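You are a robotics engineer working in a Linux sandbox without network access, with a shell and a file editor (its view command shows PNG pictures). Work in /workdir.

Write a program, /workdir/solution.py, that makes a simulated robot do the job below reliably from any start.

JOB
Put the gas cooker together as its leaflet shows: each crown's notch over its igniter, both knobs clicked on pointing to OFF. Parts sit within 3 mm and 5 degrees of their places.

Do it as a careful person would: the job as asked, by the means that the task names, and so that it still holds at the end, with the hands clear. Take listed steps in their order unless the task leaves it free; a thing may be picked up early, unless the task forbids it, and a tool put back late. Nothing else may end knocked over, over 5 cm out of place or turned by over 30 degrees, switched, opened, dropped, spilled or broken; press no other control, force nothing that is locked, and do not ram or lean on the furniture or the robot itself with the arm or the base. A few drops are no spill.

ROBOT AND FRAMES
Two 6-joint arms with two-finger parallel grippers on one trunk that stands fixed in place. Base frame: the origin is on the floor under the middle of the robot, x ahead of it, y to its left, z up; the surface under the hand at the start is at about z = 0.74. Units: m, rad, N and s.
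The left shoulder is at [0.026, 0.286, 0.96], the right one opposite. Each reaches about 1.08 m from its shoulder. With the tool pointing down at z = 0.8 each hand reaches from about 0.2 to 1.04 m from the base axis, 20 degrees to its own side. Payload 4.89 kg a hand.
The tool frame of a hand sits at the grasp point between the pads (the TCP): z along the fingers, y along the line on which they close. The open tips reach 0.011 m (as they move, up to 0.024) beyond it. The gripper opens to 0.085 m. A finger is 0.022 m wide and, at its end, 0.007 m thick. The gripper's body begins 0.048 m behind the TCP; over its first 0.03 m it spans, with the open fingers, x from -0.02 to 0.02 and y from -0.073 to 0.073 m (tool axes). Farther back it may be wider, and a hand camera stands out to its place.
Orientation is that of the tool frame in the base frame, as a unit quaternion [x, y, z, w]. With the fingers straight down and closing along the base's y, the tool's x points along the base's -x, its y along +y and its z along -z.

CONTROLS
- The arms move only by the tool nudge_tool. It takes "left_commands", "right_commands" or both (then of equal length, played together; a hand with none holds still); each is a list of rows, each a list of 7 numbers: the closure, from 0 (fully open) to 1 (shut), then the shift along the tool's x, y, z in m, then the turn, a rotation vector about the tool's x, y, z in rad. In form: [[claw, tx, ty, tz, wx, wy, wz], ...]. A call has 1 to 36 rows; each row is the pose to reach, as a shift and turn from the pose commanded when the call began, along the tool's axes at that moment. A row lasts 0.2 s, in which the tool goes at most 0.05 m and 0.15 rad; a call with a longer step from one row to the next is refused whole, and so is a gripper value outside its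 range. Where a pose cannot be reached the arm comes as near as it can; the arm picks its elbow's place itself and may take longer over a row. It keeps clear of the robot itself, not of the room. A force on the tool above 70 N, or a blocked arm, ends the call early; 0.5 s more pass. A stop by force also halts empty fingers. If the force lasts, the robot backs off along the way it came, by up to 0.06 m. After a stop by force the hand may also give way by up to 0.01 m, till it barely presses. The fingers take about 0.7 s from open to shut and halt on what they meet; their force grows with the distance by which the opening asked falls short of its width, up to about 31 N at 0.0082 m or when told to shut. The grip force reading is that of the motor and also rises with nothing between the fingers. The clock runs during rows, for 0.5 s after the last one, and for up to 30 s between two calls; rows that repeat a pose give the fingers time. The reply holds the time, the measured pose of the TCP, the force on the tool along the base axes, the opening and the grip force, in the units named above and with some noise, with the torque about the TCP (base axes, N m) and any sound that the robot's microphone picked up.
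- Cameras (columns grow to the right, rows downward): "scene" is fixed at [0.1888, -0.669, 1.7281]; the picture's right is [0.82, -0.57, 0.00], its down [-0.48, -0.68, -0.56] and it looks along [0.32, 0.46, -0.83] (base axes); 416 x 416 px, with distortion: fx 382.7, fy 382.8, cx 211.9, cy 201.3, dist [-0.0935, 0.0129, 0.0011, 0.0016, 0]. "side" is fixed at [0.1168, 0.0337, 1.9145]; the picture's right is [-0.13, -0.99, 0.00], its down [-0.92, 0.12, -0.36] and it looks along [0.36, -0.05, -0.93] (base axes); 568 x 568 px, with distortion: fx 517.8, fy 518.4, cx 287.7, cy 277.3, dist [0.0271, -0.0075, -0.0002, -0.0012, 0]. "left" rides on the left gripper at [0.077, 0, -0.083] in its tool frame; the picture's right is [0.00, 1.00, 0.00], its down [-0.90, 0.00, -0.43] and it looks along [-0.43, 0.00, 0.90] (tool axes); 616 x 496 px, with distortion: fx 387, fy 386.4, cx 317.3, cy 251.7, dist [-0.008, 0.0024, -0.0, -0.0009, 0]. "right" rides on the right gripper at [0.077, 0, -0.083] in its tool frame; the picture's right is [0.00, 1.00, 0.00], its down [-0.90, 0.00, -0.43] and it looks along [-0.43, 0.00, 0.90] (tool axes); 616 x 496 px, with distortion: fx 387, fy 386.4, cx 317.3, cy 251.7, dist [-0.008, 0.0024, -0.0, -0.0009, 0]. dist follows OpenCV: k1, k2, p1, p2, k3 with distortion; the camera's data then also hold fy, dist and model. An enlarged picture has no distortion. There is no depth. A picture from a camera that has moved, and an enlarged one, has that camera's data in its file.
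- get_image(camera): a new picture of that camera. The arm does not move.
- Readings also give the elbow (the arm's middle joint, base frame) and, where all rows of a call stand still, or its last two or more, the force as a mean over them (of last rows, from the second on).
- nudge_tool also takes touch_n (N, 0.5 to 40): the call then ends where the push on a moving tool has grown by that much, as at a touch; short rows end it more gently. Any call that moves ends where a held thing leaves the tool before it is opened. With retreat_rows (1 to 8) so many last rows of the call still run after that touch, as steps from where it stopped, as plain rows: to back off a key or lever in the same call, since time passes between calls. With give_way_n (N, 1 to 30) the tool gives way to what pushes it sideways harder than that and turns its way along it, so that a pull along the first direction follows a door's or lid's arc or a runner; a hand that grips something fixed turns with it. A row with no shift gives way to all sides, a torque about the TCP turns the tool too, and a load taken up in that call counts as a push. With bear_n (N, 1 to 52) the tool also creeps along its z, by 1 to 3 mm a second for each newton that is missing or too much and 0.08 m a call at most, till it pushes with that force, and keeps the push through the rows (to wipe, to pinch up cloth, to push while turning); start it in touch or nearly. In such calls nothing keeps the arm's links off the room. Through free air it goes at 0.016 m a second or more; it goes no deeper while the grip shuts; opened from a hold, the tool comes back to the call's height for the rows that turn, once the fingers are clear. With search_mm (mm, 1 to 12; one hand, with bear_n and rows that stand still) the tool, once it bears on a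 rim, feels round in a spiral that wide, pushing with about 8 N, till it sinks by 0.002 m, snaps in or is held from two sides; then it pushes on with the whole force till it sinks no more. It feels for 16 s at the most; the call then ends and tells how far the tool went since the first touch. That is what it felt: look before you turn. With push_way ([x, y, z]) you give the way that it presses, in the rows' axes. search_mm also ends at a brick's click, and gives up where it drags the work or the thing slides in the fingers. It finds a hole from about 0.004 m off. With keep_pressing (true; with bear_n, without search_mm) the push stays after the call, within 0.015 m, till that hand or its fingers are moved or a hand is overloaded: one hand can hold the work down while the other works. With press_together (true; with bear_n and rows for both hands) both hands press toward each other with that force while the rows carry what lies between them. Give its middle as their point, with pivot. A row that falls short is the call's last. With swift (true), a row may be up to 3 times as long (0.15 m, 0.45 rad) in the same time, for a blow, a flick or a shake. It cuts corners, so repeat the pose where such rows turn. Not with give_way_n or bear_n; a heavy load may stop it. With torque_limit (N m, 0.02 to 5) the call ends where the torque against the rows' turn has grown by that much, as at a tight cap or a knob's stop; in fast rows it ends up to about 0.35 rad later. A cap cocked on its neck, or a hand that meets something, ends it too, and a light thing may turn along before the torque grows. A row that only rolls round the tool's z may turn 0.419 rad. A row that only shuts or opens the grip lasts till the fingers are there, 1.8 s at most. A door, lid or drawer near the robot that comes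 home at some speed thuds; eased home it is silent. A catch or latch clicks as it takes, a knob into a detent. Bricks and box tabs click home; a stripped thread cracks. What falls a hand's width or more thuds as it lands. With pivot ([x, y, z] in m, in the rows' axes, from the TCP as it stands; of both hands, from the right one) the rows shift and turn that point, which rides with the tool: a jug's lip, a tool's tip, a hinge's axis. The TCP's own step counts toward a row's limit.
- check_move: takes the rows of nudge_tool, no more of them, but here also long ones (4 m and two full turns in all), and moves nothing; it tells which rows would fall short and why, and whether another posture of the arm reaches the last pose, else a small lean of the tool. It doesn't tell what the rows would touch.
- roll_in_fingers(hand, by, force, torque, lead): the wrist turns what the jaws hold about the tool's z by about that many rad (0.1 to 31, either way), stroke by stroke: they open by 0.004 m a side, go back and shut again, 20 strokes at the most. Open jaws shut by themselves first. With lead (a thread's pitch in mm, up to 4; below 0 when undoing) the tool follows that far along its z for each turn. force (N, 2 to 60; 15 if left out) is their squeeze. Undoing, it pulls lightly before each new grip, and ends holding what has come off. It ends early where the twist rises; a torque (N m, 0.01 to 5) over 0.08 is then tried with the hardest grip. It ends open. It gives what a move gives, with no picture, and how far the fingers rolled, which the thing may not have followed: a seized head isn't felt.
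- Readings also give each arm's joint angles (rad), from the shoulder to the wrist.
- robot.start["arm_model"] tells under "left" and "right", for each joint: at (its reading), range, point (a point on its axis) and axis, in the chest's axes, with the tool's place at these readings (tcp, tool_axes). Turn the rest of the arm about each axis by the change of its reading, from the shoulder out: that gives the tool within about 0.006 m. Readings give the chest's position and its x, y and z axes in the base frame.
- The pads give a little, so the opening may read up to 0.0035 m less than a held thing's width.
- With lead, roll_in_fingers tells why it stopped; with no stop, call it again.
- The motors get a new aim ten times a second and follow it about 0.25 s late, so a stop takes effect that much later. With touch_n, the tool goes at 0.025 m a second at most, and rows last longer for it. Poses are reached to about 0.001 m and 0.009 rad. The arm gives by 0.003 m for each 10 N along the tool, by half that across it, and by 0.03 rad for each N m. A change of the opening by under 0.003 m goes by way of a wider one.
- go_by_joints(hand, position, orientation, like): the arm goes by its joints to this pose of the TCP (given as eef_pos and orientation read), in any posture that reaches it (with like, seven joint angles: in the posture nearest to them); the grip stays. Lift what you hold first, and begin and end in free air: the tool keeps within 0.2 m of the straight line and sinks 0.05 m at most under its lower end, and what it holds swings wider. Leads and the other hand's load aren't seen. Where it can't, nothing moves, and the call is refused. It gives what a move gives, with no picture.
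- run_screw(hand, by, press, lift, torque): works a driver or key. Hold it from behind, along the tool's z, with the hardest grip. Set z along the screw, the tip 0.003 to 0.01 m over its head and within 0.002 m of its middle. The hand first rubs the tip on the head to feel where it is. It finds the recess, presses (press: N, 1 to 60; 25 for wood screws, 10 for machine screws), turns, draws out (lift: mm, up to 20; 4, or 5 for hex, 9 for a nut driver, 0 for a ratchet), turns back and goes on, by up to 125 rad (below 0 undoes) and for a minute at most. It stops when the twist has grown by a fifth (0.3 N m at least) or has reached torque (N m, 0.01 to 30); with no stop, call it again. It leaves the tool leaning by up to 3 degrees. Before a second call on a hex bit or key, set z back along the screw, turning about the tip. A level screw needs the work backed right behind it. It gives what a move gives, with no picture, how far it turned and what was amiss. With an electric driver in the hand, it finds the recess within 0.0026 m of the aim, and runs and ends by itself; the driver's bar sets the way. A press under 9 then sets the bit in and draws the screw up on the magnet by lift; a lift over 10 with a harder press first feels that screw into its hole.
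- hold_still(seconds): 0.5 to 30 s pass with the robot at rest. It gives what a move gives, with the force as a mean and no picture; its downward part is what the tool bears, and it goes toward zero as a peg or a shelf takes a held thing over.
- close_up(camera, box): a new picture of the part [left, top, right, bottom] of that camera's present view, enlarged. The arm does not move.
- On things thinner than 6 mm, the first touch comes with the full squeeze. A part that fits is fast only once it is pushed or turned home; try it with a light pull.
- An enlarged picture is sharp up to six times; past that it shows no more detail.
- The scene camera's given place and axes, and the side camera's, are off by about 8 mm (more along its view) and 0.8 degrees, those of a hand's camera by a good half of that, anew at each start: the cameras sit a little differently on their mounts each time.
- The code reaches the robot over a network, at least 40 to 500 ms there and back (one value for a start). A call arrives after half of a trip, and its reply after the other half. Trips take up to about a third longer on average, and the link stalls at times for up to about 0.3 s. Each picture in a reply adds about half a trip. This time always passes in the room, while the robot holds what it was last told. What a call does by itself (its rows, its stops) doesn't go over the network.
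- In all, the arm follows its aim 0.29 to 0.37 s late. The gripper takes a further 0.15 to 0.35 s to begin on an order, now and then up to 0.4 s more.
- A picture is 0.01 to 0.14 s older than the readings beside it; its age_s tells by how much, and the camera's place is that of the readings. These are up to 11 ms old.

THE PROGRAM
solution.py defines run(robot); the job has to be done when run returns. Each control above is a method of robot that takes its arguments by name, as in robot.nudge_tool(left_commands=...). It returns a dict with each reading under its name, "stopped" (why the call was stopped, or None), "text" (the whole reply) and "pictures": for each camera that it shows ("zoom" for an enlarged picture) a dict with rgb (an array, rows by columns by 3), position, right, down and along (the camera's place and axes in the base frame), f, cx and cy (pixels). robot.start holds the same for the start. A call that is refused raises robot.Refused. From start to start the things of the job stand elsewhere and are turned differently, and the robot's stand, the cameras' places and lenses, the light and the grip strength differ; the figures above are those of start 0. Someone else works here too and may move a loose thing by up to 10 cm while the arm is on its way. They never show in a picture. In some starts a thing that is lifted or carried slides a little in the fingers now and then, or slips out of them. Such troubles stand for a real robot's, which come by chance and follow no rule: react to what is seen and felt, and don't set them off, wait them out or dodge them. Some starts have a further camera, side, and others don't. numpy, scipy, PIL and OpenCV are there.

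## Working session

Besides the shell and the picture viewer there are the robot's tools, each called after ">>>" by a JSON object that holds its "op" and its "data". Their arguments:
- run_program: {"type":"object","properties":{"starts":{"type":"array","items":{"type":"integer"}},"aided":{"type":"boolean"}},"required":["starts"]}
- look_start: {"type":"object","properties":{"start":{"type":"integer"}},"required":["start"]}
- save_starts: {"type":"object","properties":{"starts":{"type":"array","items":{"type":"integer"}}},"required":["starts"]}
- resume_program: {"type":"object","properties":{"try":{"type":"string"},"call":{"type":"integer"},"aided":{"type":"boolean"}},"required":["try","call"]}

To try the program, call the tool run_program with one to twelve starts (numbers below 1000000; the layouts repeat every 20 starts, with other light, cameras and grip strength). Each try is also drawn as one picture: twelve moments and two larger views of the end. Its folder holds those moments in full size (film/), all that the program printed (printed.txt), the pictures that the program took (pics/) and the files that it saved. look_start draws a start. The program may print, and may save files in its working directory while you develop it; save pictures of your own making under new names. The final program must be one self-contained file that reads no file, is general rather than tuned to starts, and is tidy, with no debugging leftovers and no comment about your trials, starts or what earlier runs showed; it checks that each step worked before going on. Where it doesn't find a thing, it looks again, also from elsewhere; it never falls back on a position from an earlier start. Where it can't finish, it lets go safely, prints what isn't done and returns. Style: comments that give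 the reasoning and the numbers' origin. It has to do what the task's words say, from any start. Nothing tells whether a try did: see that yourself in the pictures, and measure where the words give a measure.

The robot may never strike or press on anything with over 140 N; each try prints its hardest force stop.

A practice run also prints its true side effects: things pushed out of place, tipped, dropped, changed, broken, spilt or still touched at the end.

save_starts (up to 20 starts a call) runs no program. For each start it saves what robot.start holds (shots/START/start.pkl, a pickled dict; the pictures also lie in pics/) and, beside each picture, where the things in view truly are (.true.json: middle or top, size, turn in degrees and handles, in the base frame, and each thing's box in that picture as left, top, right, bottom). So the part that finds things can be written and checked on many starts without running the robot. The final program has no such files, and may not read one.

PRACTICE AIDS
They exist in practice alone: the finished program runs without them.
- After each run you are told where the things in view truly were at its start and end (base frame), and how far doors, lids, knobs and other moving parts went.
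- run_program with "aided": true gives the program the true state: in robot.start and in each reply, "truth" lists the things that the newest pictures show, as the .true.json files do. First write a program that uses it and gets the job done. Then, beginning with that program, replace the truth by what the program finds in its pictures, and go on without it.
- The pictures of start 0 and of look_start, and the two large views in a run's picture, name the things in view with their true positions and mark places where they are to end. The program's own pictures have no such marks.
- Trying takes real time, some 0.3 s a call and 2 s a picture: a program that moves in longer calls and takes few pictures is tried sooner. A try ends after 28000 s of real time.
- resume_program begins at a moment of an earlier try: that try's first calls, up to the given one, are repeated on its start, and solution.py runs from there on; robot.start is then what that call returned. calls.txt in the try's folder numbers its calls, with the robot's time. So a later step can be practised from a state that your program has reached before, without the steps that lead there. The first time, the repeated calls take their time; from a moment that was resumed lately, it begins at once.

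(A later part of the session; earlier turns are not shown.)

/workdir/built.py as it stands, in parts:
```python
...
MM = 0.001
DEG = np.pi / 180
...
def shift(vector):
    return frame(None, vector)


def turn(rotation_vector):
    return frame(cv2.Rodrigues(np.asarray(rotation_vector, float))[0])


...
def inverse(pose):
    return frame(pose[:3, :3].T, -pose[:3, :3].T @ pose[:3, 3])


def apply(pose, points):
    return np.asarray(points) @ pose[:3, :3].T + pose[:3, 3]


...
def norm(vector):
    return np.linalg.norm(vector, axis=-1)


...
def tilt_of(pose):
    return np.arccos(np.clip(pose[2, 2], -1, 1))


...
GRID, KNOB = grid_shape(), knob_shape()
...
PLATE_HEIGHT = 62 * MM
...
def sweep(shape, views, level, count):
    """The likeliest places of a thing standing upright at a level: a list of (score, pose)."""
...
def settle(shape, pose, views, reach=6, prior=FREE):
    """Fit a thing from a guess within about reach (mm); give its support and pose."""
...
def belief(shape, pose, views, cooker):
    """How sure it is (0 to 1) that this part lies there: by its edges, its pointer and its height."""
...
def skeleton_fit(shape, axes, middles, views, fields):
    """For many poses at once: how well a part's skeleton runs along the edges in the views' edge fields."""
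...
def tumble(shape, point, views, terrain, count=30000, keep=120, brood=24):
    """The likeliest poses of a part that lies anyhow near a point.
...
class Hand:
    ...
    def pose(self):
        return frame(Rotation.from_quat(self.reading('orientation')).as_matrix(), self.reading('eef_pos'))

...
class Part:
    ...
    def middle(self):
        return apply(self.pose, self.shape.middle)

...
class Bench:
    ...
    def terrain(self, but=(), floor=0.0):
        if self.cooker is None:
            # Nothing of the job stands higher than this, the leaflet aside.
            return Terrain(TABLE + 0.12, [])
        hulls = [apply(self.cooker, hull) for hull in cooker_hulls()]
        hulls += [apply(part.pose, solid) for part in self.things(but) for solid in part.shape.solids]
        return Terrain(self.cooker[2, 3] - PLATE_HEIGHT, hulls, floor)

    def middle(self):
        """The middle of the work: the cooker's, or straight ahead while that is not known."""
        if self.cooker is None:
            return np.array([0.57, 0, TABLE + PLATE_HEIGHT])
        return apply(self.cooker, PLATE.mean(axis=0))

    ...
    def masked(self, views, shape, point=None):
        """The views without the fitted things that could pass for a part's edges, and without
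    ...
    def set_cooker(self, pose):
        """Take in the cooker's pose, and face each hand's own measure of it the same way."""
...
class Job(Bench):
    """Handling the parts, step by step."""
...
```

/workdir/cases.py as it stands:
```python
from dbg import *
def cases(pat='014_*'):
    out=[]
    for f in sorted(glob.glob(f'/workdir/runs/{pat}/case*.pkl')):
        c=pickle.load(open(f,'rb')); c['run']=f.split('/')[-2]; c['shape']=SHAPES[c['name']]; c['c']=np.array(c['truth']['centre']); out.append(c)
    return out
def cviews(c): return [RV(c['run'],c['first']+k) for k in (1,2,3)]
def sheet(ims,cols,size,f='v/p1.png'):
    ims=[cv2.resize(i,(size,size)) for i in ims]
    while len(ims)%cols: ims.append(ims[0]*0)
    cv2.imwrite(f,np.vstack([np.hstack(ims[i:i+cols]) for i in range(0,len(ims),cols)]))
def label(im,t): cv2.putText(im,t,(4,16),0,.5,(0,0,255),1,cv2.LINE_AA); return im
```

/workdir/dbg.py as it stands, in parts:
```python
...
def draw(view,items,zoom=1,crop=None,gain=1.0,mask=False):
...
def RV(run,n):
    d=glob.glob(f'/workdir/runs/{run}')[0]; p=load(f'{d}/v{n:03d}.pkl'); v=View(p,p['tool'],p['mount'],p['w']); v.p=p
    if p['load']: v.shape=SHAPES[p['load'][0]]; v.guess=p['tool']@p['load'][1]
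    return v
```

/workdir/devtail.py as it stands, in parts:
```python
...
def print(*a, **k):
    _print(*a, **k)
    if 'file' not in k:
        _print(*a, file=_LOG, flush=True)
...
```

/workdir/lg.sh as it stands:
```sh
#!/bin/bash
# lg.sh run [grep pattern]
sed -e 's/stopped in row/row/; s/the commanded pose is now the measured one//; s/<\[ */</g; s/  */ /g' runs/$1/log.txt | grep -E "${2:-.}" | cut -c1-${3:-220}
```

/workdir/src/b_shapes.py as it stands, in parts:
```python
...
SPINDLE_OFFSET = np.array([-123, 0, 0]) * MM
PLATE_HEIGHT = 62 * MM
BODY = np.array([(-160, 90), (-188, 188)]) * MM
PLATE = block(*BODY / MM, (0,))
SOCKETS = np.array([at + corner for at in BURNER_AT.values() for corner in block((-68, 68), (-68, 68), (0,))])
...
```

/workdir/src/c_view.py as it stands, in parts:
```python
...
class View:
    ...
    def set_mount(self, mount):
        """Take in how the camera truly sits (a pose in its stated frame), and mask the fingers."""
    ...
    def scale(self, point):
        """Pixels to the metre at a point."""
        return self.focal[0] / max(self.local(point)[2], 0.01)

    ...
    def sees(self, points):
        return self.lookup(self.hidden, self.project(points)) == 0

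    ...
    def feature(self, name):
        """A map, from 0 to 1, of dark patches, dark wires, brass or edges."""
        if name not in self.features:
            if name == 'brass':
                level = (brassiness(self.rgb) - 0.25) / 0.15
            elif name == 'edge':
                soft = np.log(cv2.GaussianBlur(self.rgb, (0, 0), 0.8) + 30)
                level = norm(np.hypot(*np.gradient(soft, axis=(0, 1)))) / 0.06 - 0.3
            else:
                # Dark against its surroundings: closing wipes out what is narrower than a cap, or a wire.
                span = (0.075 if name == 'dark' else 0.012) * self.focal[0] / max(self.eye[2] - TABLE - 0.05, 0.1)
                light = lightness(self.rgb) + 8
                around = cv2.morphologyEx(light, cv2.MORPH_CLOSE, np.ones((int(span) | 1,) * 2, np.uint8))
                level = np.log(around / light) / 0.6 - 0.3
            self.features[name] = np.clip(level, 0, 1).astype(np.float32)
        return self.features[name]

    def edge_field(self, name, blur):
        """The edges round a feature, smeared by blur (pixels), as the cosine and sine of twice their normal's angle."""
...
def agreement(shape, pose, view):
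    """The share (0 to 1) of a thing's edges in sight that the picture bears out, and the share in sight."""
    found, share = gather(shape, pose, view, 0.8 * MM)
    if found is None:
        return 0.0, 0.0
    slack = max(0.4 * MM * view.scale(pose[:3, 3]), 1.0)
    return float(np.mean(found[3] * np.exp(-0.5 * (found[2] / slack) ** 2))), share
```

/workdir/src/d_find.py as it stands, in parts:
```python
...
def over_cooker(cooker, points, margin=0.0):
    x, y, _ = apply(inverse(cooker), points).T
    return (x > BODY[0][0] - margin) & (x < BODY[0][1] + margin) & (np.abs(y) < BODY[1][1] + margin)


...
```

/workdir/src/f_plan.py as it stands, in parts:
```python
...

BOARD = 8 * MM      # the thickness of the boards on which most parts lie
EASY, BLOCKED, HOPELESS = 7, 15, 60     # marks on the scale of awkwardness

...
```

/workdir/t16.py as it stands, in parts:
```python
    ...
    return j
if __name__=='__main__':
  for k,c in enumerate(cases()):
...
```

```bash
cd /workdir && ./lg.sh 016_start102 . 190 | sed -n '/DROP large cap/,$p' | grep -vE "sockets|check|entry|lowered|awk|closer|gripped" | head -70
```

```text
DROP large cap flip <639.4 -219. 1144.2] tilt 100.4 yaw 132.7>
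 [165 p49] call right None {'heard': 'thud'} <626.3 -240.9 1139.7] tilt 79.6 yaw -47.3> [0.6, -0.1, 0.0] 
Trouble: the large cap slipped out of the fingers.
 [176 p52] made out large cap 0.643 <545.3 -241.6 756.2] tilt 176.7 yaw -26.4> | vs truth [-0.7 -0.2 0.2] tilt 176.7/180 yaw 0.0
 [176 p52] grip large cap right 10.4 False <545.3 -241.6 756.2] tilt 176.7 yaw -26.4> <544.2 -243.1 763.2] tilt 147.5 yaw -137.9> 
 [179 p53] down [-1.5 -0.1 -3.1] 0.184 TOUCH [-0.7, 1.1, 1.7] 
Trouble: the fingers did not get down to the large cap.
 [185 p55] made out large cap 0.649 <545.5 -241.4 755.9] tilt 177.7 yaw -73.1> | vs truth [-0.7 -0.1 -0.1] tilt 177.7/180 yaw 0.0
 [185 p55] grip large cap right 9.26 False <545.5 -241.4 755.9] tilt 177.7 yaw -73.1> <546.9 -242.5 763. ] tilt 147.9 yaw -32.5> 
 [188 p56] down [-0.8 -0.3 -3.7] 0.379 TOUCH [0.3, -1.1, 1.9] 
Trouble: the fingers did not get down to the large cap.
 [194 p58] made out large cap 0.639 <544. -240.5 754.5] tilt 174.3 yaw 178.1> | vs truth [-1.2 0.4 -1.4] tilt 174.3/180 yaw 0.0
 [194 p58] grip large cap right 15 False <544. -240.5 754.5] tilt 174.3 yaw 178.1> <548.4 -243.4 761. ] tilt 140.4 yaw 149.8> 
 [197 p59] down [ 0.7 -0. -7. ] 0.874 TOUCH [1.0, 0.3, 2.3] 
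Trouble: the fingers did not get down to the large cap.
 [203 p61] made out large cap 0.642 <545.9 -241.2 756.5] tilt 177.9 yaw -46.6> | vs truth [-0.4 -0.1 0.5] tilt 177.9/180 yaw 0.0
 [203 p61] grip large cap right 12.3 False <545.9 -241.2 756.5] tilt 177.9 yaw -46.6> <547.4 -242.3 763.6] tilt 147.9 yaw -36.8> 
 [206 p62] down [-0.3 -0.7 -4.3] 0.271 TOUCH [0.9, -0.2, 0.9] 
Trouble: the fingers did not get down to the large cap.
 [212 p64] made out large cap 0.63 <544.6 -240.9 754.1] tilt 175.6 yaw 41.1> | vs truth [-0.8 0. -1.9] tilt 175.6/180 yaw 0.0
 [212 p64] grip large cap right 21.3 False <544.6 -240.9 754.1] tilt 175.6 yaw 41.1> <539.7 -244.8 759.7] tilt 131.7 yaw 44.3> 
 [215 p65] down [ 1.2 -0.1 -5.9] 1.04 TOUCH [0.8, 1.6, 1.9] 
Trouble: the fingers did not get down to the large cap.
 [221 p67] made out large cap 0.632 <544.8 -240.9 755. ] tilt 175.7 yaw 37.8> | vs truth [-0.7 0.2 -1. ] tilt 175.7/180 yaw 0.0
 [221 p67] grip large cap right 20 False <544.8 -240.9 755. ] tilt 175.7 yaw 37.8> <543.2 -242.1 762. ] tilt 146.7 yaw -130.5> 
 [224 p68] down [ 0.9 0.7 -3.9] 0.653 TOUCH [-0.3, 0.0, 0.3] 
Trouble: the fingers did not get down to the large cap.
 [230 p70] made out large cap 0.634 <545.6 -241.5 756.1] tilt 177.4 yaw 92.1> | vs truth [-0.5 -0.1 0.1] tilt 177.4/180 yaw 0.0
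 [230 p70] grip large cap right 21.6 False <545.6 -241.5 756.1] tilt 177.4 yaw 92.1> <546.9 -242.7 763.2] tilt 147.9 yaw -37.0> 
The knob is in the way.
 [234 p72] made out knob 0.807 <600.6 -233.9 739.2] tilt 0.0 yaw -136.6> | vs truth [-0.4 0.1 -1. ] tilt 0.0/0 yaw -1.6
 [234 p72] grip knob right 0.0438 False <600.6 -233.9 739.2] tilt 0.0 yaw -136.6> <600.6 -233.9 781.2] tilt 180.0 yaw -136.6> 
 [237 p73] down [-1.2 -0.9 -0.3] 0.48 None [0.1, -0.7, 3.3] 
 [239 p73] lay down knob 0.232 <644.8 -257. 746.9] tilt 0.0 yaw 180.0> 
 [241 p73] set down knob <645. -256.8 747. ] tilt 0.4 yaw -179.8> <646.3 -256.5 790. ] tilt 179.6 yaw -179.8> TOUCH 
 [247 p75] made out large cap 0.636 <545. -240.9 755.2] tilt 178.5 yaw -163.7> | vs truth [-0.8 0. -0.8] tilt 178.5/180 yaw 0.0
 [247 p75] grip large cap right 7.74 False <545. -240.9 755.2] tilt 178.5 yaw -163.7> <545.6 -242.3 762.4] tilt 151.0 yaw -63.1> 
 [250 p76] again [-2.1 1.1 -0.7] 
 [251 p76] down [ 1.5 -0.8 -0. ] 0.251 None [-0.5, 0.2, -0.2] 
 [253 p76] lay down large cap 9.44 <579. -414.4 773.3] tilt 75.0 yaw 112.6> 
 [255 p76] set down large cap <578.8 -414.2 776.5] tilt 75.1 yaw 113.0> <585.4 -411.7 777.6] tilt 105.1 yaw -158.6> TOUCH 
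 [261 p78] made out large cap 0.798 <602.5 -404.5 748.4] tilt 0.0 yaw -0.0> | vs truth [-0.5 0.5 0.4] tilt 0.0/0 yaw 0.0
 [261 p78] grip large cap right 0.000216 True <602.5 -404.5 748.4] tilt 0.0 yaw -0.0> <602.5 -404.5 775. ] tilt 180.0 yaw 170.0> 
 [264 p79] down [-1.4 1. -0.4] 0.151 None [0.0, -0.1, 0.1] 
 [268 p80] in hand large cap 0.694 <1.1 0.2 28.1] tilt 180.0 yaw 170.0> <1.4 -0. 27.1] tilt 180.0 yaw 170.0> | vs truth [-0.7 0.2 -0.5] tilt 0.2/0 yaw 0.0
 [280 p83] made out small cap 0.813 <602.6 204.7 749.6] tilt 0.0 yaw 0.0> | vs truth [-0.4 -0.3 1.6] tilt 0.0/0 yaw 0.0
 [280 p83] grip small cap left 8.07e-05 True <602.6 204.7 749.6] tilt 0.0 yaw 0.0> <602.6 204.7 778.5] tilt 180.0 yaw 170.0> 
 [283 p84] down [ 1. -0. -1.4] 0.406 None [-1.6, 0.5, -0.1] 
 [287 p85] in hand small cap 0.751 <-1.2 -0.1 30.8] tilt 180.0 yaw 170.0> <-1. 0. 30.4] tilt 180.0 yaw 170.0> | vs truth [-0. -0.4 0.8] tilt 0.0/0 yaw 0.0
 [297 p88] made out grid 0.816 <816.9 317.5 744.9] tilt 3.4 yaw 4.2> | vs truth [-0.5 -0.4 0.3] tilt 3.4/3 yaw 0.2
 [297 p88] grip grid left 0.00352 True <816.9 317.5 744.9] tilt 3.4 yaw 4.2> <865.5 321. 807.6] tilt 176.6 yaw -175.8> 
 [300 p89] again [ 0.5 -1.7 1.4] 
 [301 p89] down [-0.6 0. 0.3] 0.339 None [0.0, 0.4, 0.2] 
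 [305 p90] in hand grid 0.734 <46. -0.4 65.1] tilt 179.4 yaw -179.9> <45.7 0. 65.2] tilt 180.0 yaw 180.0> | vs truth [0.2 0.2 0.1] tilt 0.9/1 yaw 0.1
 [316 p93] made out grid 0.847 <766.5 -514.4 743.5] tilt 3.5 yaw 71.7> | vs truth [-1. 0.1 -1.2] tilt 3.5/3 yaw -0.3
 [316 p93] grip grid right 0.374 True <766.5 -514.4 743.5] tilt 3.5 yaw 71.7> <784.3 -472.9 808.8] tilt 176.5 yaw -108.3> 
 [319 p94] down [ 0.2 -0. -0.7] 0.403 None [0.0, -0.4, 0.1] 
DROP grid flip <747.3 -417.1 969.7] tilt 105.7 yaw 60.2>
 [326 p94] call right None {'heard': 'thud'} <721.4 -461.9 908.3] tilt 74.5 yaw -120.2> [0.0, 0.1, -1.4] 
 [328 p94] call right None {'heard': 'thud'} <736.1 -440.2 1120.4] tilt 179.5 yaw -180.0> [0.0, 0.4, -0.6] 
Trouble: the grid slipped out of the fingers.
 [336 p97] made out grid 0.769 <623.5 -488.2 802.3] tilt 179.7 yaw -152.5> | vs truth [ 0.4 -0.3 -0. ] tilt 179.7/180 yaw -0.5
 [336 p97] grip grid right 1.46 False <623.5 -488.2 802.3] tilt 179.7 yaw -152.5> <601.6 -421.2 779.5] tilt 133.3 yaw -165.3> 
 [339 p98] down [ 1.4 -1.2 0.3] 0.144 None [-0.5, 0.0, 0.2] 
 [341 p98] lay down grid 4.79 <572.7 -420.1 820.3] tilt 62.0 yaw 32.9> 
 [343 p98] set down grid <574.1 -420.3 820.7] tilt 61.5 yaw 31.4> <572.6 -353.7 852.7] tilt 108.0 yaw 142.0> TOUCH 
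 [349 p100] made out grid 0.805 <623.9 -366.2 802. ] tilt 179.6 yaw 156.2> | vs truth [ 0. -0. -0.4] tilt 179.6/180 yaw 0.2
 [349 p100] grip grid right 1.53 False <623.9 -366.2 802. ] tilt 179.6 yaw 156.2> <692.4 -383.5 779.6] tilt 134.0 yaw -101.4> 
 [352 p101] down [-0.7 -1.1 -0.4] 0.107 None [0.3, 0.5, 0.4] 
 [354 p101] lay down grid 4.82 <657.4 -402.4 820.3] tilt 62.0 yaw 46.6> 
```

```bash
cd /workdir && cat > t19.py <<'E'
from t16 import *
def mk(run,n,nfit):
    v=RV(run,n); j=Job(FakeRobot)
    for h in j.hands: h.cooker=v.p['cooker']
    j.set_cooker(v.p['cooker']); j.fitted=j.steps[:nfit]; return j
if __name__=='__main__':
  ims=[]
  for run,ns,name,c,nfit,g in (('016_start100',(79,80),'knob',[0.395,0.137,0.765],8,turn(X*-79*DEG)@turn(Z*205*DEG)),('016_start104',(53,54),'small cap',[0.586,0.131,0.752],5,turn(X*(13+180)*DEG)),('016_start104',(93,94),'small cap',[0.586,0.131,0.752],5,turn(X*(13+180)*DEG))):
    s=SHAPES[name]; j=mk(run,ns[0],nfit); vs=j.masked([RV(run,n) for n in ns],s,np.array(c)); g=shift(c)@g@shift(-s.middle)
    best=max((settle(s,g@turn(Z*a*DEG),vs,4) for a in (range(0,360,30) if s is KNOB else [0])),key=lambda t:t[0]); p=best[1]
    print(name,best[0],belief(s,p,vs,j.cooker),[agreement(s,p,v) for v in vs],apply(p,s.middle)-c,tilt_of(p)/DEG)
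    ims+=[draw(v,[(s,p)],gain=1.8,crop=(np.array(c),.04,300)) for v in vs]
    for share in (1,.5,.35):
        f=[v.edge_field(s.feature,share*4*MM*v.scale(c)) for v in vs]
        print('  skel true',skeleton_fit(s,p[None,:3,:3],apply(p,s.middle)[None],vs,f))
    rs=tumble(s,np.array(c),vs,j.terrain())
    print('  tumble',[(int(norm(apply(r,s.middle)-c)*1000),int(tilt_of(r)/DEG),round(float(skeleton_fit(s,r[None,:3,:3],apply(r,s.middle)[None],vs,f)[0]),2)) for r in rs])
    for v,ff in zip(vs,f):
        v=copy.copy(v); v.rgb=np.repeat(np.clip(norm(ff),0,1)[...,None]*255,3,2); ims.append(draw(v,[],crop=(np.array(c),.04,300)))
  sheet(ims,4,300)
E
python3 t19.py
```

```text
knob 0.494770391679996 0.44529335251199637 [(0.5187636839408564, 0.859375), (0.4741511561433191, 1.0)] [ 0.0005 -0.0014 -0.0039] 73.0252065372266
  skel true [0.6264]
  skel true [0.5705]
  skel true [0.5267]
  tumble [(2, 31, 0.79), (15, 145, 0.79), (10, 51, 0.79), (13, 143, 0.78), (4, 31, 0.77), (16, 157, 0.76), (6, 44, 0.75), (4, 4, 0.74)]
small cap 0.3647403041384051 0.3171943294311587 [(0.36310113451159853, 1.0), (0.3663794737652116, 1.0)] [-0.0004  0.0012 -0.0019] 152.4945067992266
  skel true [0.7285]
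  skel true [0.6687]
  skel true [0.6015]
  tumble [(31, 92, 0.86), (30, 88, 0.84), (31, 87, 0.81), (30, 92, 0.81), (38, 89, 0.81), (24, 93, 0.72), (24, 86, 0.71), (36, 95, 0.71)]
small cap 0.35788820787430853 0.348246090165244 [(0.36733277104383794, 1.0), (0.3484436447047792, 1.0)] [-0.0002 -0.0002 -0.0019] 161.56627286411523
  skel true [0.6724]
  skel true [0.5989]
  skel true [0.5491]
  tumble [(55, 92, 0.83), (48, 60, 0.77), (11, 38, 0.71), (31, 93, 0.7), (42, 85, 0.7), (24, 83, 0.69), (8, 43, 0.66), (8, 133, 0.65)]
```

View /workdir/v/p1.png

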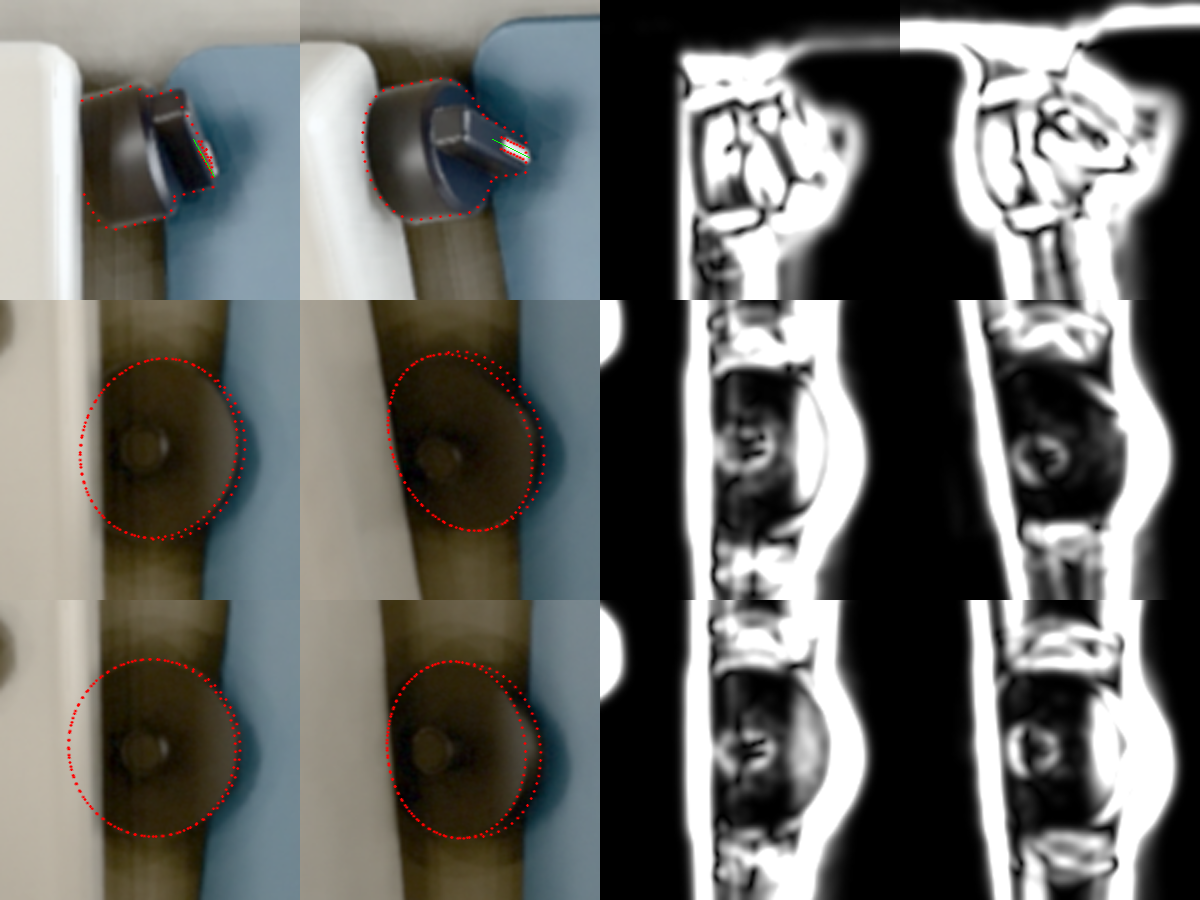

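```bash
cd /workdir && (time python3 t14.py > v/t14_base.txt) 2>&1 | grep real; grep -c BAD v/t14_base.txt; grep -E "cap|knob" v/t14_base.txt | cut -c1-120; python3 - <<'E'
p='/workdir/src/c_view.py'; s=open(p).read()
old='''                around = cv2.morphologyEx(light, cv2.MORPH_CLOSE, np.ones((int(span) | 1,) * 2, np.uint8))
'''
new='''                size = int(span) | 1
                windows = [(size, 1), (1, size)] if name == 'dark' else [(size, size)]
                around = np.min([cv2.morphologyEx(light, cv2.MORPH_CLOSE, np.ones(window, np.uint8)) for window in windows], axis=0)
'''
assert old in s; open(p,'w').write(s.replace(old,new))
E
python3 t19.py
```

```text
real	3m2.027s
2
2 small cap 24 cands 0.59/2 0.28/75 0.28/46 | 0.74 err 3.0 tilt 24 t 0.2 0.1 
4 knob 25 cands 0.61/1 0.33/92 0.32/46 | 0.69 err 0.4 tilt 24 t 0.6 0.6 
5 knob 0 cands 0.77/1 | 0.84 err 2.7 tilt 0 t 0.1 0.1 
6 large cap 90 cands 0.42/83 0.33/7 | 0.77 err 0.6 tilt 87 t 0.5 7.9 
7 small cap 25 cands 0.52/3 0.37/104 0.32/112 | 0.69 err 0.9 tilt 24 t 0.3 0.3 
10 knob 163 cands 0.34/5 0.31/126 0.31/69 0.31/88 | 0.72 err 0.3 tilt 163 t 0.7 8.4 
11 large cap 19 cands 0.56/2 0.31/146 | 0.72 err 0.7 tilt 18 t 0.7 0.1 
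12 small cap 46 cands 0.54/3 0.31/19 | 0.58 err 0.4 tilt 45 t 0.4 8.4 
15 knob 138 cands 0.38/9 0.31/114 | 0.51 err 0.9 tilt 139 t 0.4 8.0 
18 large cap 0 cands 0.64/0 0.30/98 | 0.75 err 0.7 tilt 0 t 0.2 0.1 
21 knob 0 cands 0.83/1 0.34/125 0.34/90 0.34/101 | 0.87 err 1.2 tilt 0 t 0.8 0.1 
22 knob 0 cands 0.76/1 0.74/70 0.37/144 | 0.82 err 0.8 tilt 0 t 0.4 0.1 
23 large cap 180 cands 0.68/1 0.32/109 | 0.72 err 0.7 tilt 178 t 0.2 0.2 
26 knob 0 cands 0.48/3 0.33/102 0.33/122 0.33/59 | 0.66 err 0.5 tilt 0 t 0.9 0.1 
28 large cap 180 cands 0.87/0 | 0.85 err 0.8 tilt 178 t 0.1 0.1 
29 small cap 8 cands 0.69/1 | 0.67 err 1.4 tilt 0 t 0.3 0.1 BAD
31 knob 90 cands 0.37/3 0.31/127 0.29/110 | 0.78 err 0.8 tilt 90 t 0.6 8.4 
32 knob 138 cands 0.37/101 0.36/110 0.35/2 0.30/22 | 0.50 err 0.6 tilt 137 t 0.6 11.7 
knob 0.494770391679996 0.44529335251199637 [(0.5187636839408564, 0.859375), (0.4741511561433191, 1.0)] [ 0.0005 -0.0014 -0.0039] 73.0252065372266
  skel true [0.596]
  skel true [0.5453]
  skel true [0.5113]
  tumble [(5, 33, 0.73), (14, 143, 0.72), (4, 24, 0.71), (4, 3, 0.71), (15, 145, 0.7), (2, 27, 0.69), (6, 44, 0.68), (8, 51, 0.67)]
small cap 0.3647403041384051 0.3171943294311587 [(0.36310113451159853, 1.0), (0.3663794737652116, 1.0)] [-0.0004  0.0012 -0.0019] 152.4945067992266
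  skel true [0.6932]
  skel true [0.6041]
  skel true [0.5557]
  tumble [(7, 135, 0.64), (4, 58, 0.63), (24, 87, 0.62), (9, 130, 0.59), (9, 62, 0.58), (36, 94, 0.58), (25, 99, 0.58), (14, 117, 0.58)]
small cap 0.35788820787430853 0.348246090165244 [(0.36733277104383794, 1.0), (0.3484436447047792, 1.0)] [-0.0002 -0.0002 -0.0019] 161.56627286411523
  skel true [0.627]
  skel true [0.5756]
  skel true [0.5384]
  tumble [(10, 43, 0.62), (9, 121, 0.6), (29, 93, 0.59), (8, 50, 0.58), (26, 83, 0.57), (23, 82, 0.57), (7, 146, 0.55), (7, 135, 0.55)]
```

View /workdir/v/p1.png

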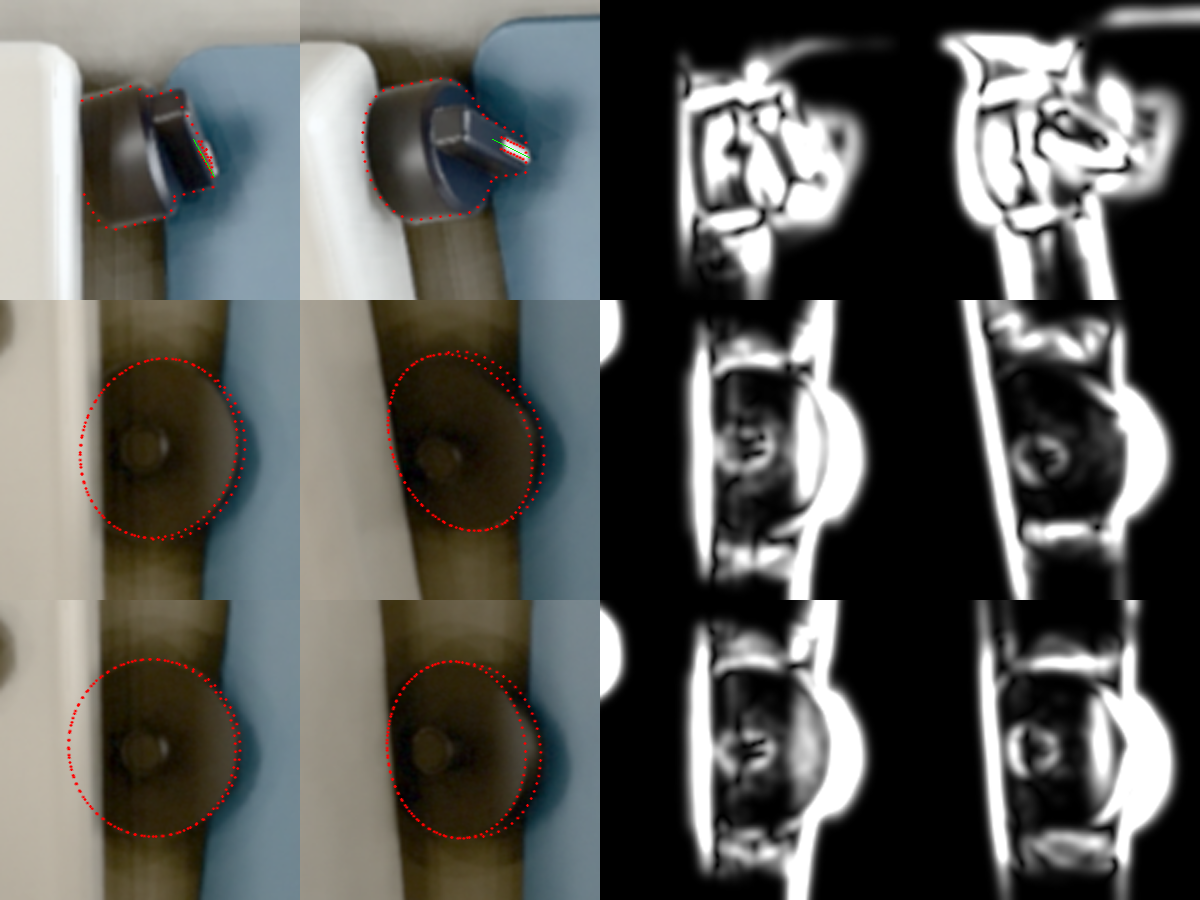

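```bash
cd /workdir && cat > t20.py <<'E'
from t19 import *
ims=[]
for run,ns,name,c,nfit in (('016_start100',(79,109,120,130),'knob',[0.395,0.137,0.765],9),('016_start104',(53,54,71,93),'small cap',[0.586,0.131,0.752],5)):
    s=SHAPES[name]; j=mk(run,ns[0],nfit)
    for n in ns:
        v=j.masked([RV(run,n)],s)[0]
        print(n,[(round(float(sc),2),np.round((p[:2,3]-c[:2])*1000).astype(int).tolist()) for sc,p in sweep(s,[v],j.cooker[2,3]-PLATE_HEIGHT+5*MM,5)])
        if n in ns[:2]:
            ims.append(cv2.resize(draw(v,[],gain=1.5),(400,400)))
            ims.append(cv2.resize(np.dstack([v.feature('dark')*255,v.feature('dark')*255,v.blocked*100+v.feature('dark')*150]).astype(np.uint8),(400,400)))
sheet(ims,4,330)
E
python3 t20.py
```

```text
79 [(0.76, [2, -3]), (0.5, [12, -1]), (0.48, [174, -89]), (0.48, [164, -87]), (0.47, [4, 7])]
109 [(0.77, [3, -1]), (0.61, [157, -85]), (0.53, [159, -75]), (0.5, [149, -77]), (0.47, [13, 1])]
120 [(0.64, [1, -8]), (0.54, [9, 0]), (0.5, [141, -104]), (0.45, [133, -96]), (0.44, [9, -118])]
130 [(0.74, [3, -2]), (0.5, [13, 0]), (0.46, [13, -116]), (0.45, [5, 8]), (0.42, [-7, -4])]
53 [(0.89, [152, 56]), (0.77, [2, 6]), (0.5, [16, 8]), (0.48, [-12, 8]), (0.43, [52, -76])]
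54 [(0.87, [151, 55]), (0.76, [-5, 5]), (0.51, [9, 7]), (0.5, [137, 57]), (0.49, [-19, 3])]
71 [(0.91, [151, 56]), (0.77, [-1, 6]), (0.53, [-15, 8]), (0.49, [137, 54]), (0.49, [13, 8])]
93 [(0.91, [151, 55]), (0.78, [1, 5]), (0.53, [-13, 7]), (0.48, [15, 7]), (0.45, [161, 65])]
```

View /workdir/v/p1.png

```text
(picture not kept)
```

```bash
cd /workdir && ./lg.sh 016_start102 . 150 | sed -n '/DROP grid/,$p' | grep -E "made out|lay down|Trouble" | sed -E 's/\| vs truth.*//' | awk 'NR>2' | cut -c1-100 | head -44 | paste - - | cut -c1-190
```

```text
 [341 p98] lay down grid 4.79 <572.7 -420.1 820.3] tilt 62.0 yaw 32.9> 	 [349 p100] made out grid 0.805 <623.9 -366.2 802. ] tilt 179.6 yaw 156.2> 
 [354 p101] lay down grid 4.82 <657.4 -402.4 820.3] tilt 62.0 yaw 46.6> 	 [365 p104] made out grid 0.789 <608.9 -437.1 801.4] tilt 179.5 yaw 13.4> 
 [370 p105] lay down grid 4.95 <612.7 -460.1 820.3] tilt 62.0 yaw -147.1> 	 [380 p108] made out grid 0.784 <609.1 -378.1 802.2] tilt 180.0 yaw 175.7> 
 [385 p109] lay down grid 5.09 <572.5 -495.9 820.3] tilt 62.0 yaw 93.4> 	 [395 p112] made out grid 0.769 <718.8 -466.1 801.8] tilt 179.7 yaw 11.3> 
 [400 p113] lay down grid 4.83 <735.2 -388.1 820.3] tilt 62.0 yaw -127.1> 	 [408 p115] made out grid 0.819 <802.2 -340.2 801.3] tilt 172.2 yaw 1.7> 
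 [413 p116] lay down grid 4.9 <777.4 -351.7 820.3] tilt 62.0 yaw -46.6> 	 [423 p119] made out grid 0.765 <818.7 -237.4 794.6] tilt 179.8 yaw -84.3> 
 [428 p120] lay down grid 5.14 <780.2 -399.2 820.3] tilt 62.0 yaw 107.1> 	 [438 p123] made out grid 0.804 <825.5 -539. 799.2] tilt 172.3 yaw 126.4> 
 [443 p124] lay down grid 5.04 <730.2 -479.2 815. ] tilt 55.0 yaw 31.3> 	 [453 p127] made out grid 0.767 <596.6 -556.3 799.7] tilt 172.1 yaw -42.0> 
 [458 p128] lay down grid 4.73 <655.5 -524.9 815. ] tilt 55.0 yaw -168.7> 	 [466 p130] made out grid 0.218 <535.6 -526.8 839.3] tilt 94.3 yaw -56.5> 
 [466 p130] made out grid 0.168 <519.9 -525.3 821.6] tilt 87.8 yaw 126.9> 	 [470 p132] made out grid 0.693 <501.7 -556.2 798.7] tilt 173.5 yaw 33.2> 
 [475 p133] lay down grid 5.25 <743.6 -516.7 820.3] tilt 62.0 yaw -153.4> 	 [486 p136] made out grid 0.61 <787.1 -649.5 792.9] tilt 178.1 yaw 87.7> 
 [491 p137] lay down grid 6.58 <776.3 -484. 820.3] tilt 62.0 yaw 172.9> 	 [502 p140] made out grid 0.804 <812.2 -386.1 801.6] tilt 172.1 yaw 106.3> 
 [507 p141] lay down grid 5.11 <767.7 -435.5 820.3] tilt 62.0 yaw 146.6> 	 [517 p144] made out grid 0.78 <691.9 -528.4 799.4] tilt 172.1 yaw 53.9> 
 [522 p145] lay down grid 7.83 <653.1 -441.8 815. ] tilt 55.0 yaw 125.3> 	 [532 p148] made out grid 0.793 <558.7 -471.5 802.1] tilt 179.8 yaw 173.8> 
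 [537 p149] lay down grid 7.8 <572.7 -420.1 820.3] tilt 62.0 yaw 32.9> 	 [547 p152] made out grid 0.753 <618.2 -339.3 802.2] tilt 179.8 yaw 147.5> 
 [552 p153] lay down grid 8.04 <573.6 -424.2 820.3] tilt 62.0 yaw 113.4> 	 [560 p155] made out grid 0.811 <604.4 -351. 802.1] tilt 179.9 yaw 82.4> 
 [565 p156] lay down grid 7.98 <572.7 -420.1 820.3] tilt 62.0 yaw -147.1> 	 [575 p159] made out grid 0.792 <683.1 -402.6 801.9] tilt 179.9 yaw 1.5> 
 [580 p160] lay down grid 7.91 <735.2 -388.1 820.3] tilt 62.0 yaw -127.1> 	 [590 p163] made out grid 0.749 <681.3 -348.7 801.7] tilt 179.8 yaw 59.2> 
 [595 p164] lay down grid 7.92 <572.7 -380.1 820.3] tilt 62.0 yaw -147.1> 	 [605 p167] made out grid 0.777 <668.5 -340.7 802. ] tilt 179.8 yaw 111.5> 
 [610 p168] lay down grid 7.8 <697.4 -402.4 820.3] tilt 62.0 yaw 46.6> 	 [621 p171] made out grid 0.799 <768.3 -475.8 802.5] tilt 179.9 yaw 44.0> 
 [626 p172] lay down grid 7.79 <695.2 -428.1 820.3] tilt 62.0 yaw -127.1> 	 [636 p175] made out grid 0.804 <788.5 -377. 802. ] tilt 179.7 yaw 91.7> 
 [641 p176] lay down grid 7.79 <695.2 -388.1 820.3] tilt 62.0 yaw -127.1> 	 [649 p178] made out grid 0.774 <777.9 -356.5 801.8] tilt 179.7 yaw 17.7> 
```

```bash
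cd /workdir && cat >> src/d_find.py <<'E'


def clear_mark(shape, point, views, cooker):
    """How clearly (0 to 1) a patch of a part's colour and size shows on the table near a point, and its pose."""
    marks = sweep(shape, views, cooker[2, 3] - PLATE_HEIGHT + 5 * MM, 8)
    return next(((score, pose) for score, pose in marks
                 if norm(pose[:2, 3] - point[:2]) < shape.width / 2 and not over_cooker(cooker, pose[:3, 3])), (0.0, None))


def find_boards(views, middle):
    """The corners of the blue boards that lie on the table round the cooker's middle."""
    cell, corner = 3 * MM, middle - [0.3, 0.7, PLATE_HEIGHT - BOARD]
    ground = corner + cell * (np.arange(200)[None, :, None] * X + np.arange(467)[:, None, None] * Y)
    votes = 0
    for view in views:
        colours = view.colours(ground)
        # This is 0.25 or more on a board and under 0.1 on the table, whatever the colour cast.
        blue = (colours[..., 2] - colours[..., 0]) / (colours.max(axis=-1) + 12) > 0.17
        # From some places the cooker or a part hides a spot, so a vote for counts double.
        votes = votes + view.sees(ground) * np.where(blue, 2, -1)
    patches = cv2.morphologyEx((votes > 0).astype(np.uint8), cv2.MORPH_OPEN, np.ones((5, 5), np.uint8))
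    outlines = cv2.findContours(patches, cv2.RETR_EXTERNAL, cv2.CHAIN_APPROX_SIMPLE)[0]
    return [corner + cell * np.column_stack([cv2.boxPoints(cv2.minAreaRect(outline)), np.zeros(4)])
            for outline in outlines if cv2.contourArea(outline) * cell ** 2 > 0.02]
E
python3 - <<'E'
def sub(p, old, new):
    s=open(p).read(); assert s.count(old)==1,(p,old,s.count(old)); open(p,'w').write(s.replace(old,new))
sub('/workdir/src/f_plan.py',"BOARD = 8 * MM      # the thickness of the boards on which most parts lie\n","")
sub('/workdir/src/b_shapes.py',"PLATE_HEIGHT = 62 * MM\n","PLATE_HEIGHT = 62 * MM\nBOARD = 8 * MM      # the thickness of the boards on which most parts lie\n")
E
cat > t21.py <<'E'
from dbg import *
for d in sorted(glob.glob('runs/01[3456]_start*')):
    try: vs=[RV(d[5:],n) for n in range(16)]
    except Exception as e: print(d,e); continue
    mount={v.p['hand']:v.p['mount'] for v in vs}
    for v in vs: v.set_mount(mount[v.p['hand']])
    ck=vs[-1].p['cooker']; t0=time.time(); bs=find_boards(vs,apply(ck,PLATE.mean(0)))
    ts={tuple(t['centre']):t for v in vs for t in v.p['truth'] or [] if 'board' in t['name']}
    out=[]
    for b in bs:
        if not ts: out.append('?'); continue
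        t=min(ts.values(),key=lambda t:norm(t['centre']-b.mean(0))); loc=apply(inverse(shift(t['centre'])@turn(Z*t['yaw']*DEG)),b)
        out.append(np.round((np.abs(loc[:,:2])-np.array(t['size'][:2])/2)*1000).astype(int).T.tolist())
    print(d[5:],len(bs),out)
print(t['size'],time.time()-t0)
E
python3 t21.py
```

```text
013_start2 2 [[[3, 3, -2, -2], [-3, -3, -3, -3]], [[-4, -4, 5, 5], [-3, -3, -3, -3]]]
013_start3 2 [[[5, -2, 6, -4], [-5, 1, -4, 2]], [[-2, -2, 0, 0], [-1, -2, -2, -1]]]
013_start4 2 [[[2, 0, 0, -2], [-1, 0, -1, 1]], [[-2, -2, 0, 0], [-1, -2, -2, -1]]]
013_start5 2 [[[4, 3, 8, -2], [-1, 3, -3, 1]], [[-2, -2, 6, 6], [-1, -2, -2, -1]]]
013_start7 2 [[[-1, 6, 5, 0], [0, -1, -1, -2]], [[-2, -2, 3, 3], [-3, -3, -3, -3]]]
013_start8 2 [[[0, -1, -1, -2], [-1, -2, -3, 0]], [[-2, -2, 0, 0], [-2, -2, -2, -2]]]
014_start10 2 [[[0, 5, 5, 0], [0, 0, -2, -2]], [[3, -1, 1, 1], [-1, 1, -2, 0]]]
014_start12 2 [[[2, 2, -1, -1], [-1, -2, -2, -1]], [[-2, -2, 3, 3], [-1, -2, -2, -1]]]
014_start14 2 [[[1, 1, 0, 0], [0, -3, -3, 0]], [[1, -1, -2, 3], [0, -1, 0, -2]]]
014_start18 2 [[[1, 2, 4, -1], [0, 1, -2, -1]], [[3, -1, 0, 2], [-1, 0, -1, 0]]]
014_start6 2 [[[3, 1, -1, -3], [-2, -2, -4, 0]], [[-2, -2, 0, 0], [-4, -2, -2, -4]]]
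014_start9 2 [[[-1, -1, -1, -1], [-1, -2, -2, -1]], [[2, 0, 0, 2], [-1, -1, 0, 0]]]
015_start15 1 [[[1, 2, 0, 1], [0, -1, 0, -1]]]
015_start18 2 [[[0, 3, 3, 1], [1, 1, 0, 0]], [[3, -2, 0, 1], [-1, 0, 0, 1]]]
015_start19 2 [[[2, 2, -1, -1], [-1, -2, -2, -1]], [[-2, -2, 0, 0], [-1, -2, -2, -1]]]
015_start5 2 [[[2, 4, 7, -1], [-1, 1, -1, 1]], [[-2, -2, 3, 3], [-1, -2, -2, -1]]]
015_start6 2 [[[3, 1, 0, -2], [-1, -2, -3, 0]], [[-2, -2, 0, 0], [-4, -2, -2, -4]]]
015_start9 2 [[[2, 2, -4, -4], [-1, -2, -2, -1]], [[2, 0, 0, 2], [-1, -1, 0, -1]]]
016_start100 2 [[[1, 1, 3, -1], [-1, 1, -2, 0]], [[-2, 0, 0, 2], [0, -2, 0, -1]]]
016_start101 2 [[[-2, 7, 4, 1], [2, 0, 0, -2]], [[0, -2, 2, 0], [-2, 0, -2, -1]]]
016_start102 2 [[[3, 3, -2, -2], [0, 0, 0, 0]], [[-1, -1, 2, 2], [0, -3, -3, 0]]]
016_start103 2 [[[5, 0, 6, -1], [-2, 3, -2, 4]], [[-2, -2, 0, 0], [-1, -2, -2, -1]]]
016_start104 2 [[[3, -2, 2, -3], [-3, 2, -2, 1]], [[-2, -2, 0, 0], [-4, -2, -2, -4]]]
016_start107 2 [[[3, 4, 6, 1], [0, 1, -4, -3]], [[-2, -2, 3, 3], [-3, -3, -3, -3]]]
016_start108 2 [[[0, -1, 0, -2], [-1, -1, -2, 0]], [[0, -1, 0, -1], [-1, -1, -2, 0]]]
016_start110 2 [[[0, 5, 5, 0], [1, 1, -1, -2]], [[4, -2, 1, 1], [-2, 1, -1, 2]]]
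[0.26, 0.33, 0.008] 0.2972686290740967
```

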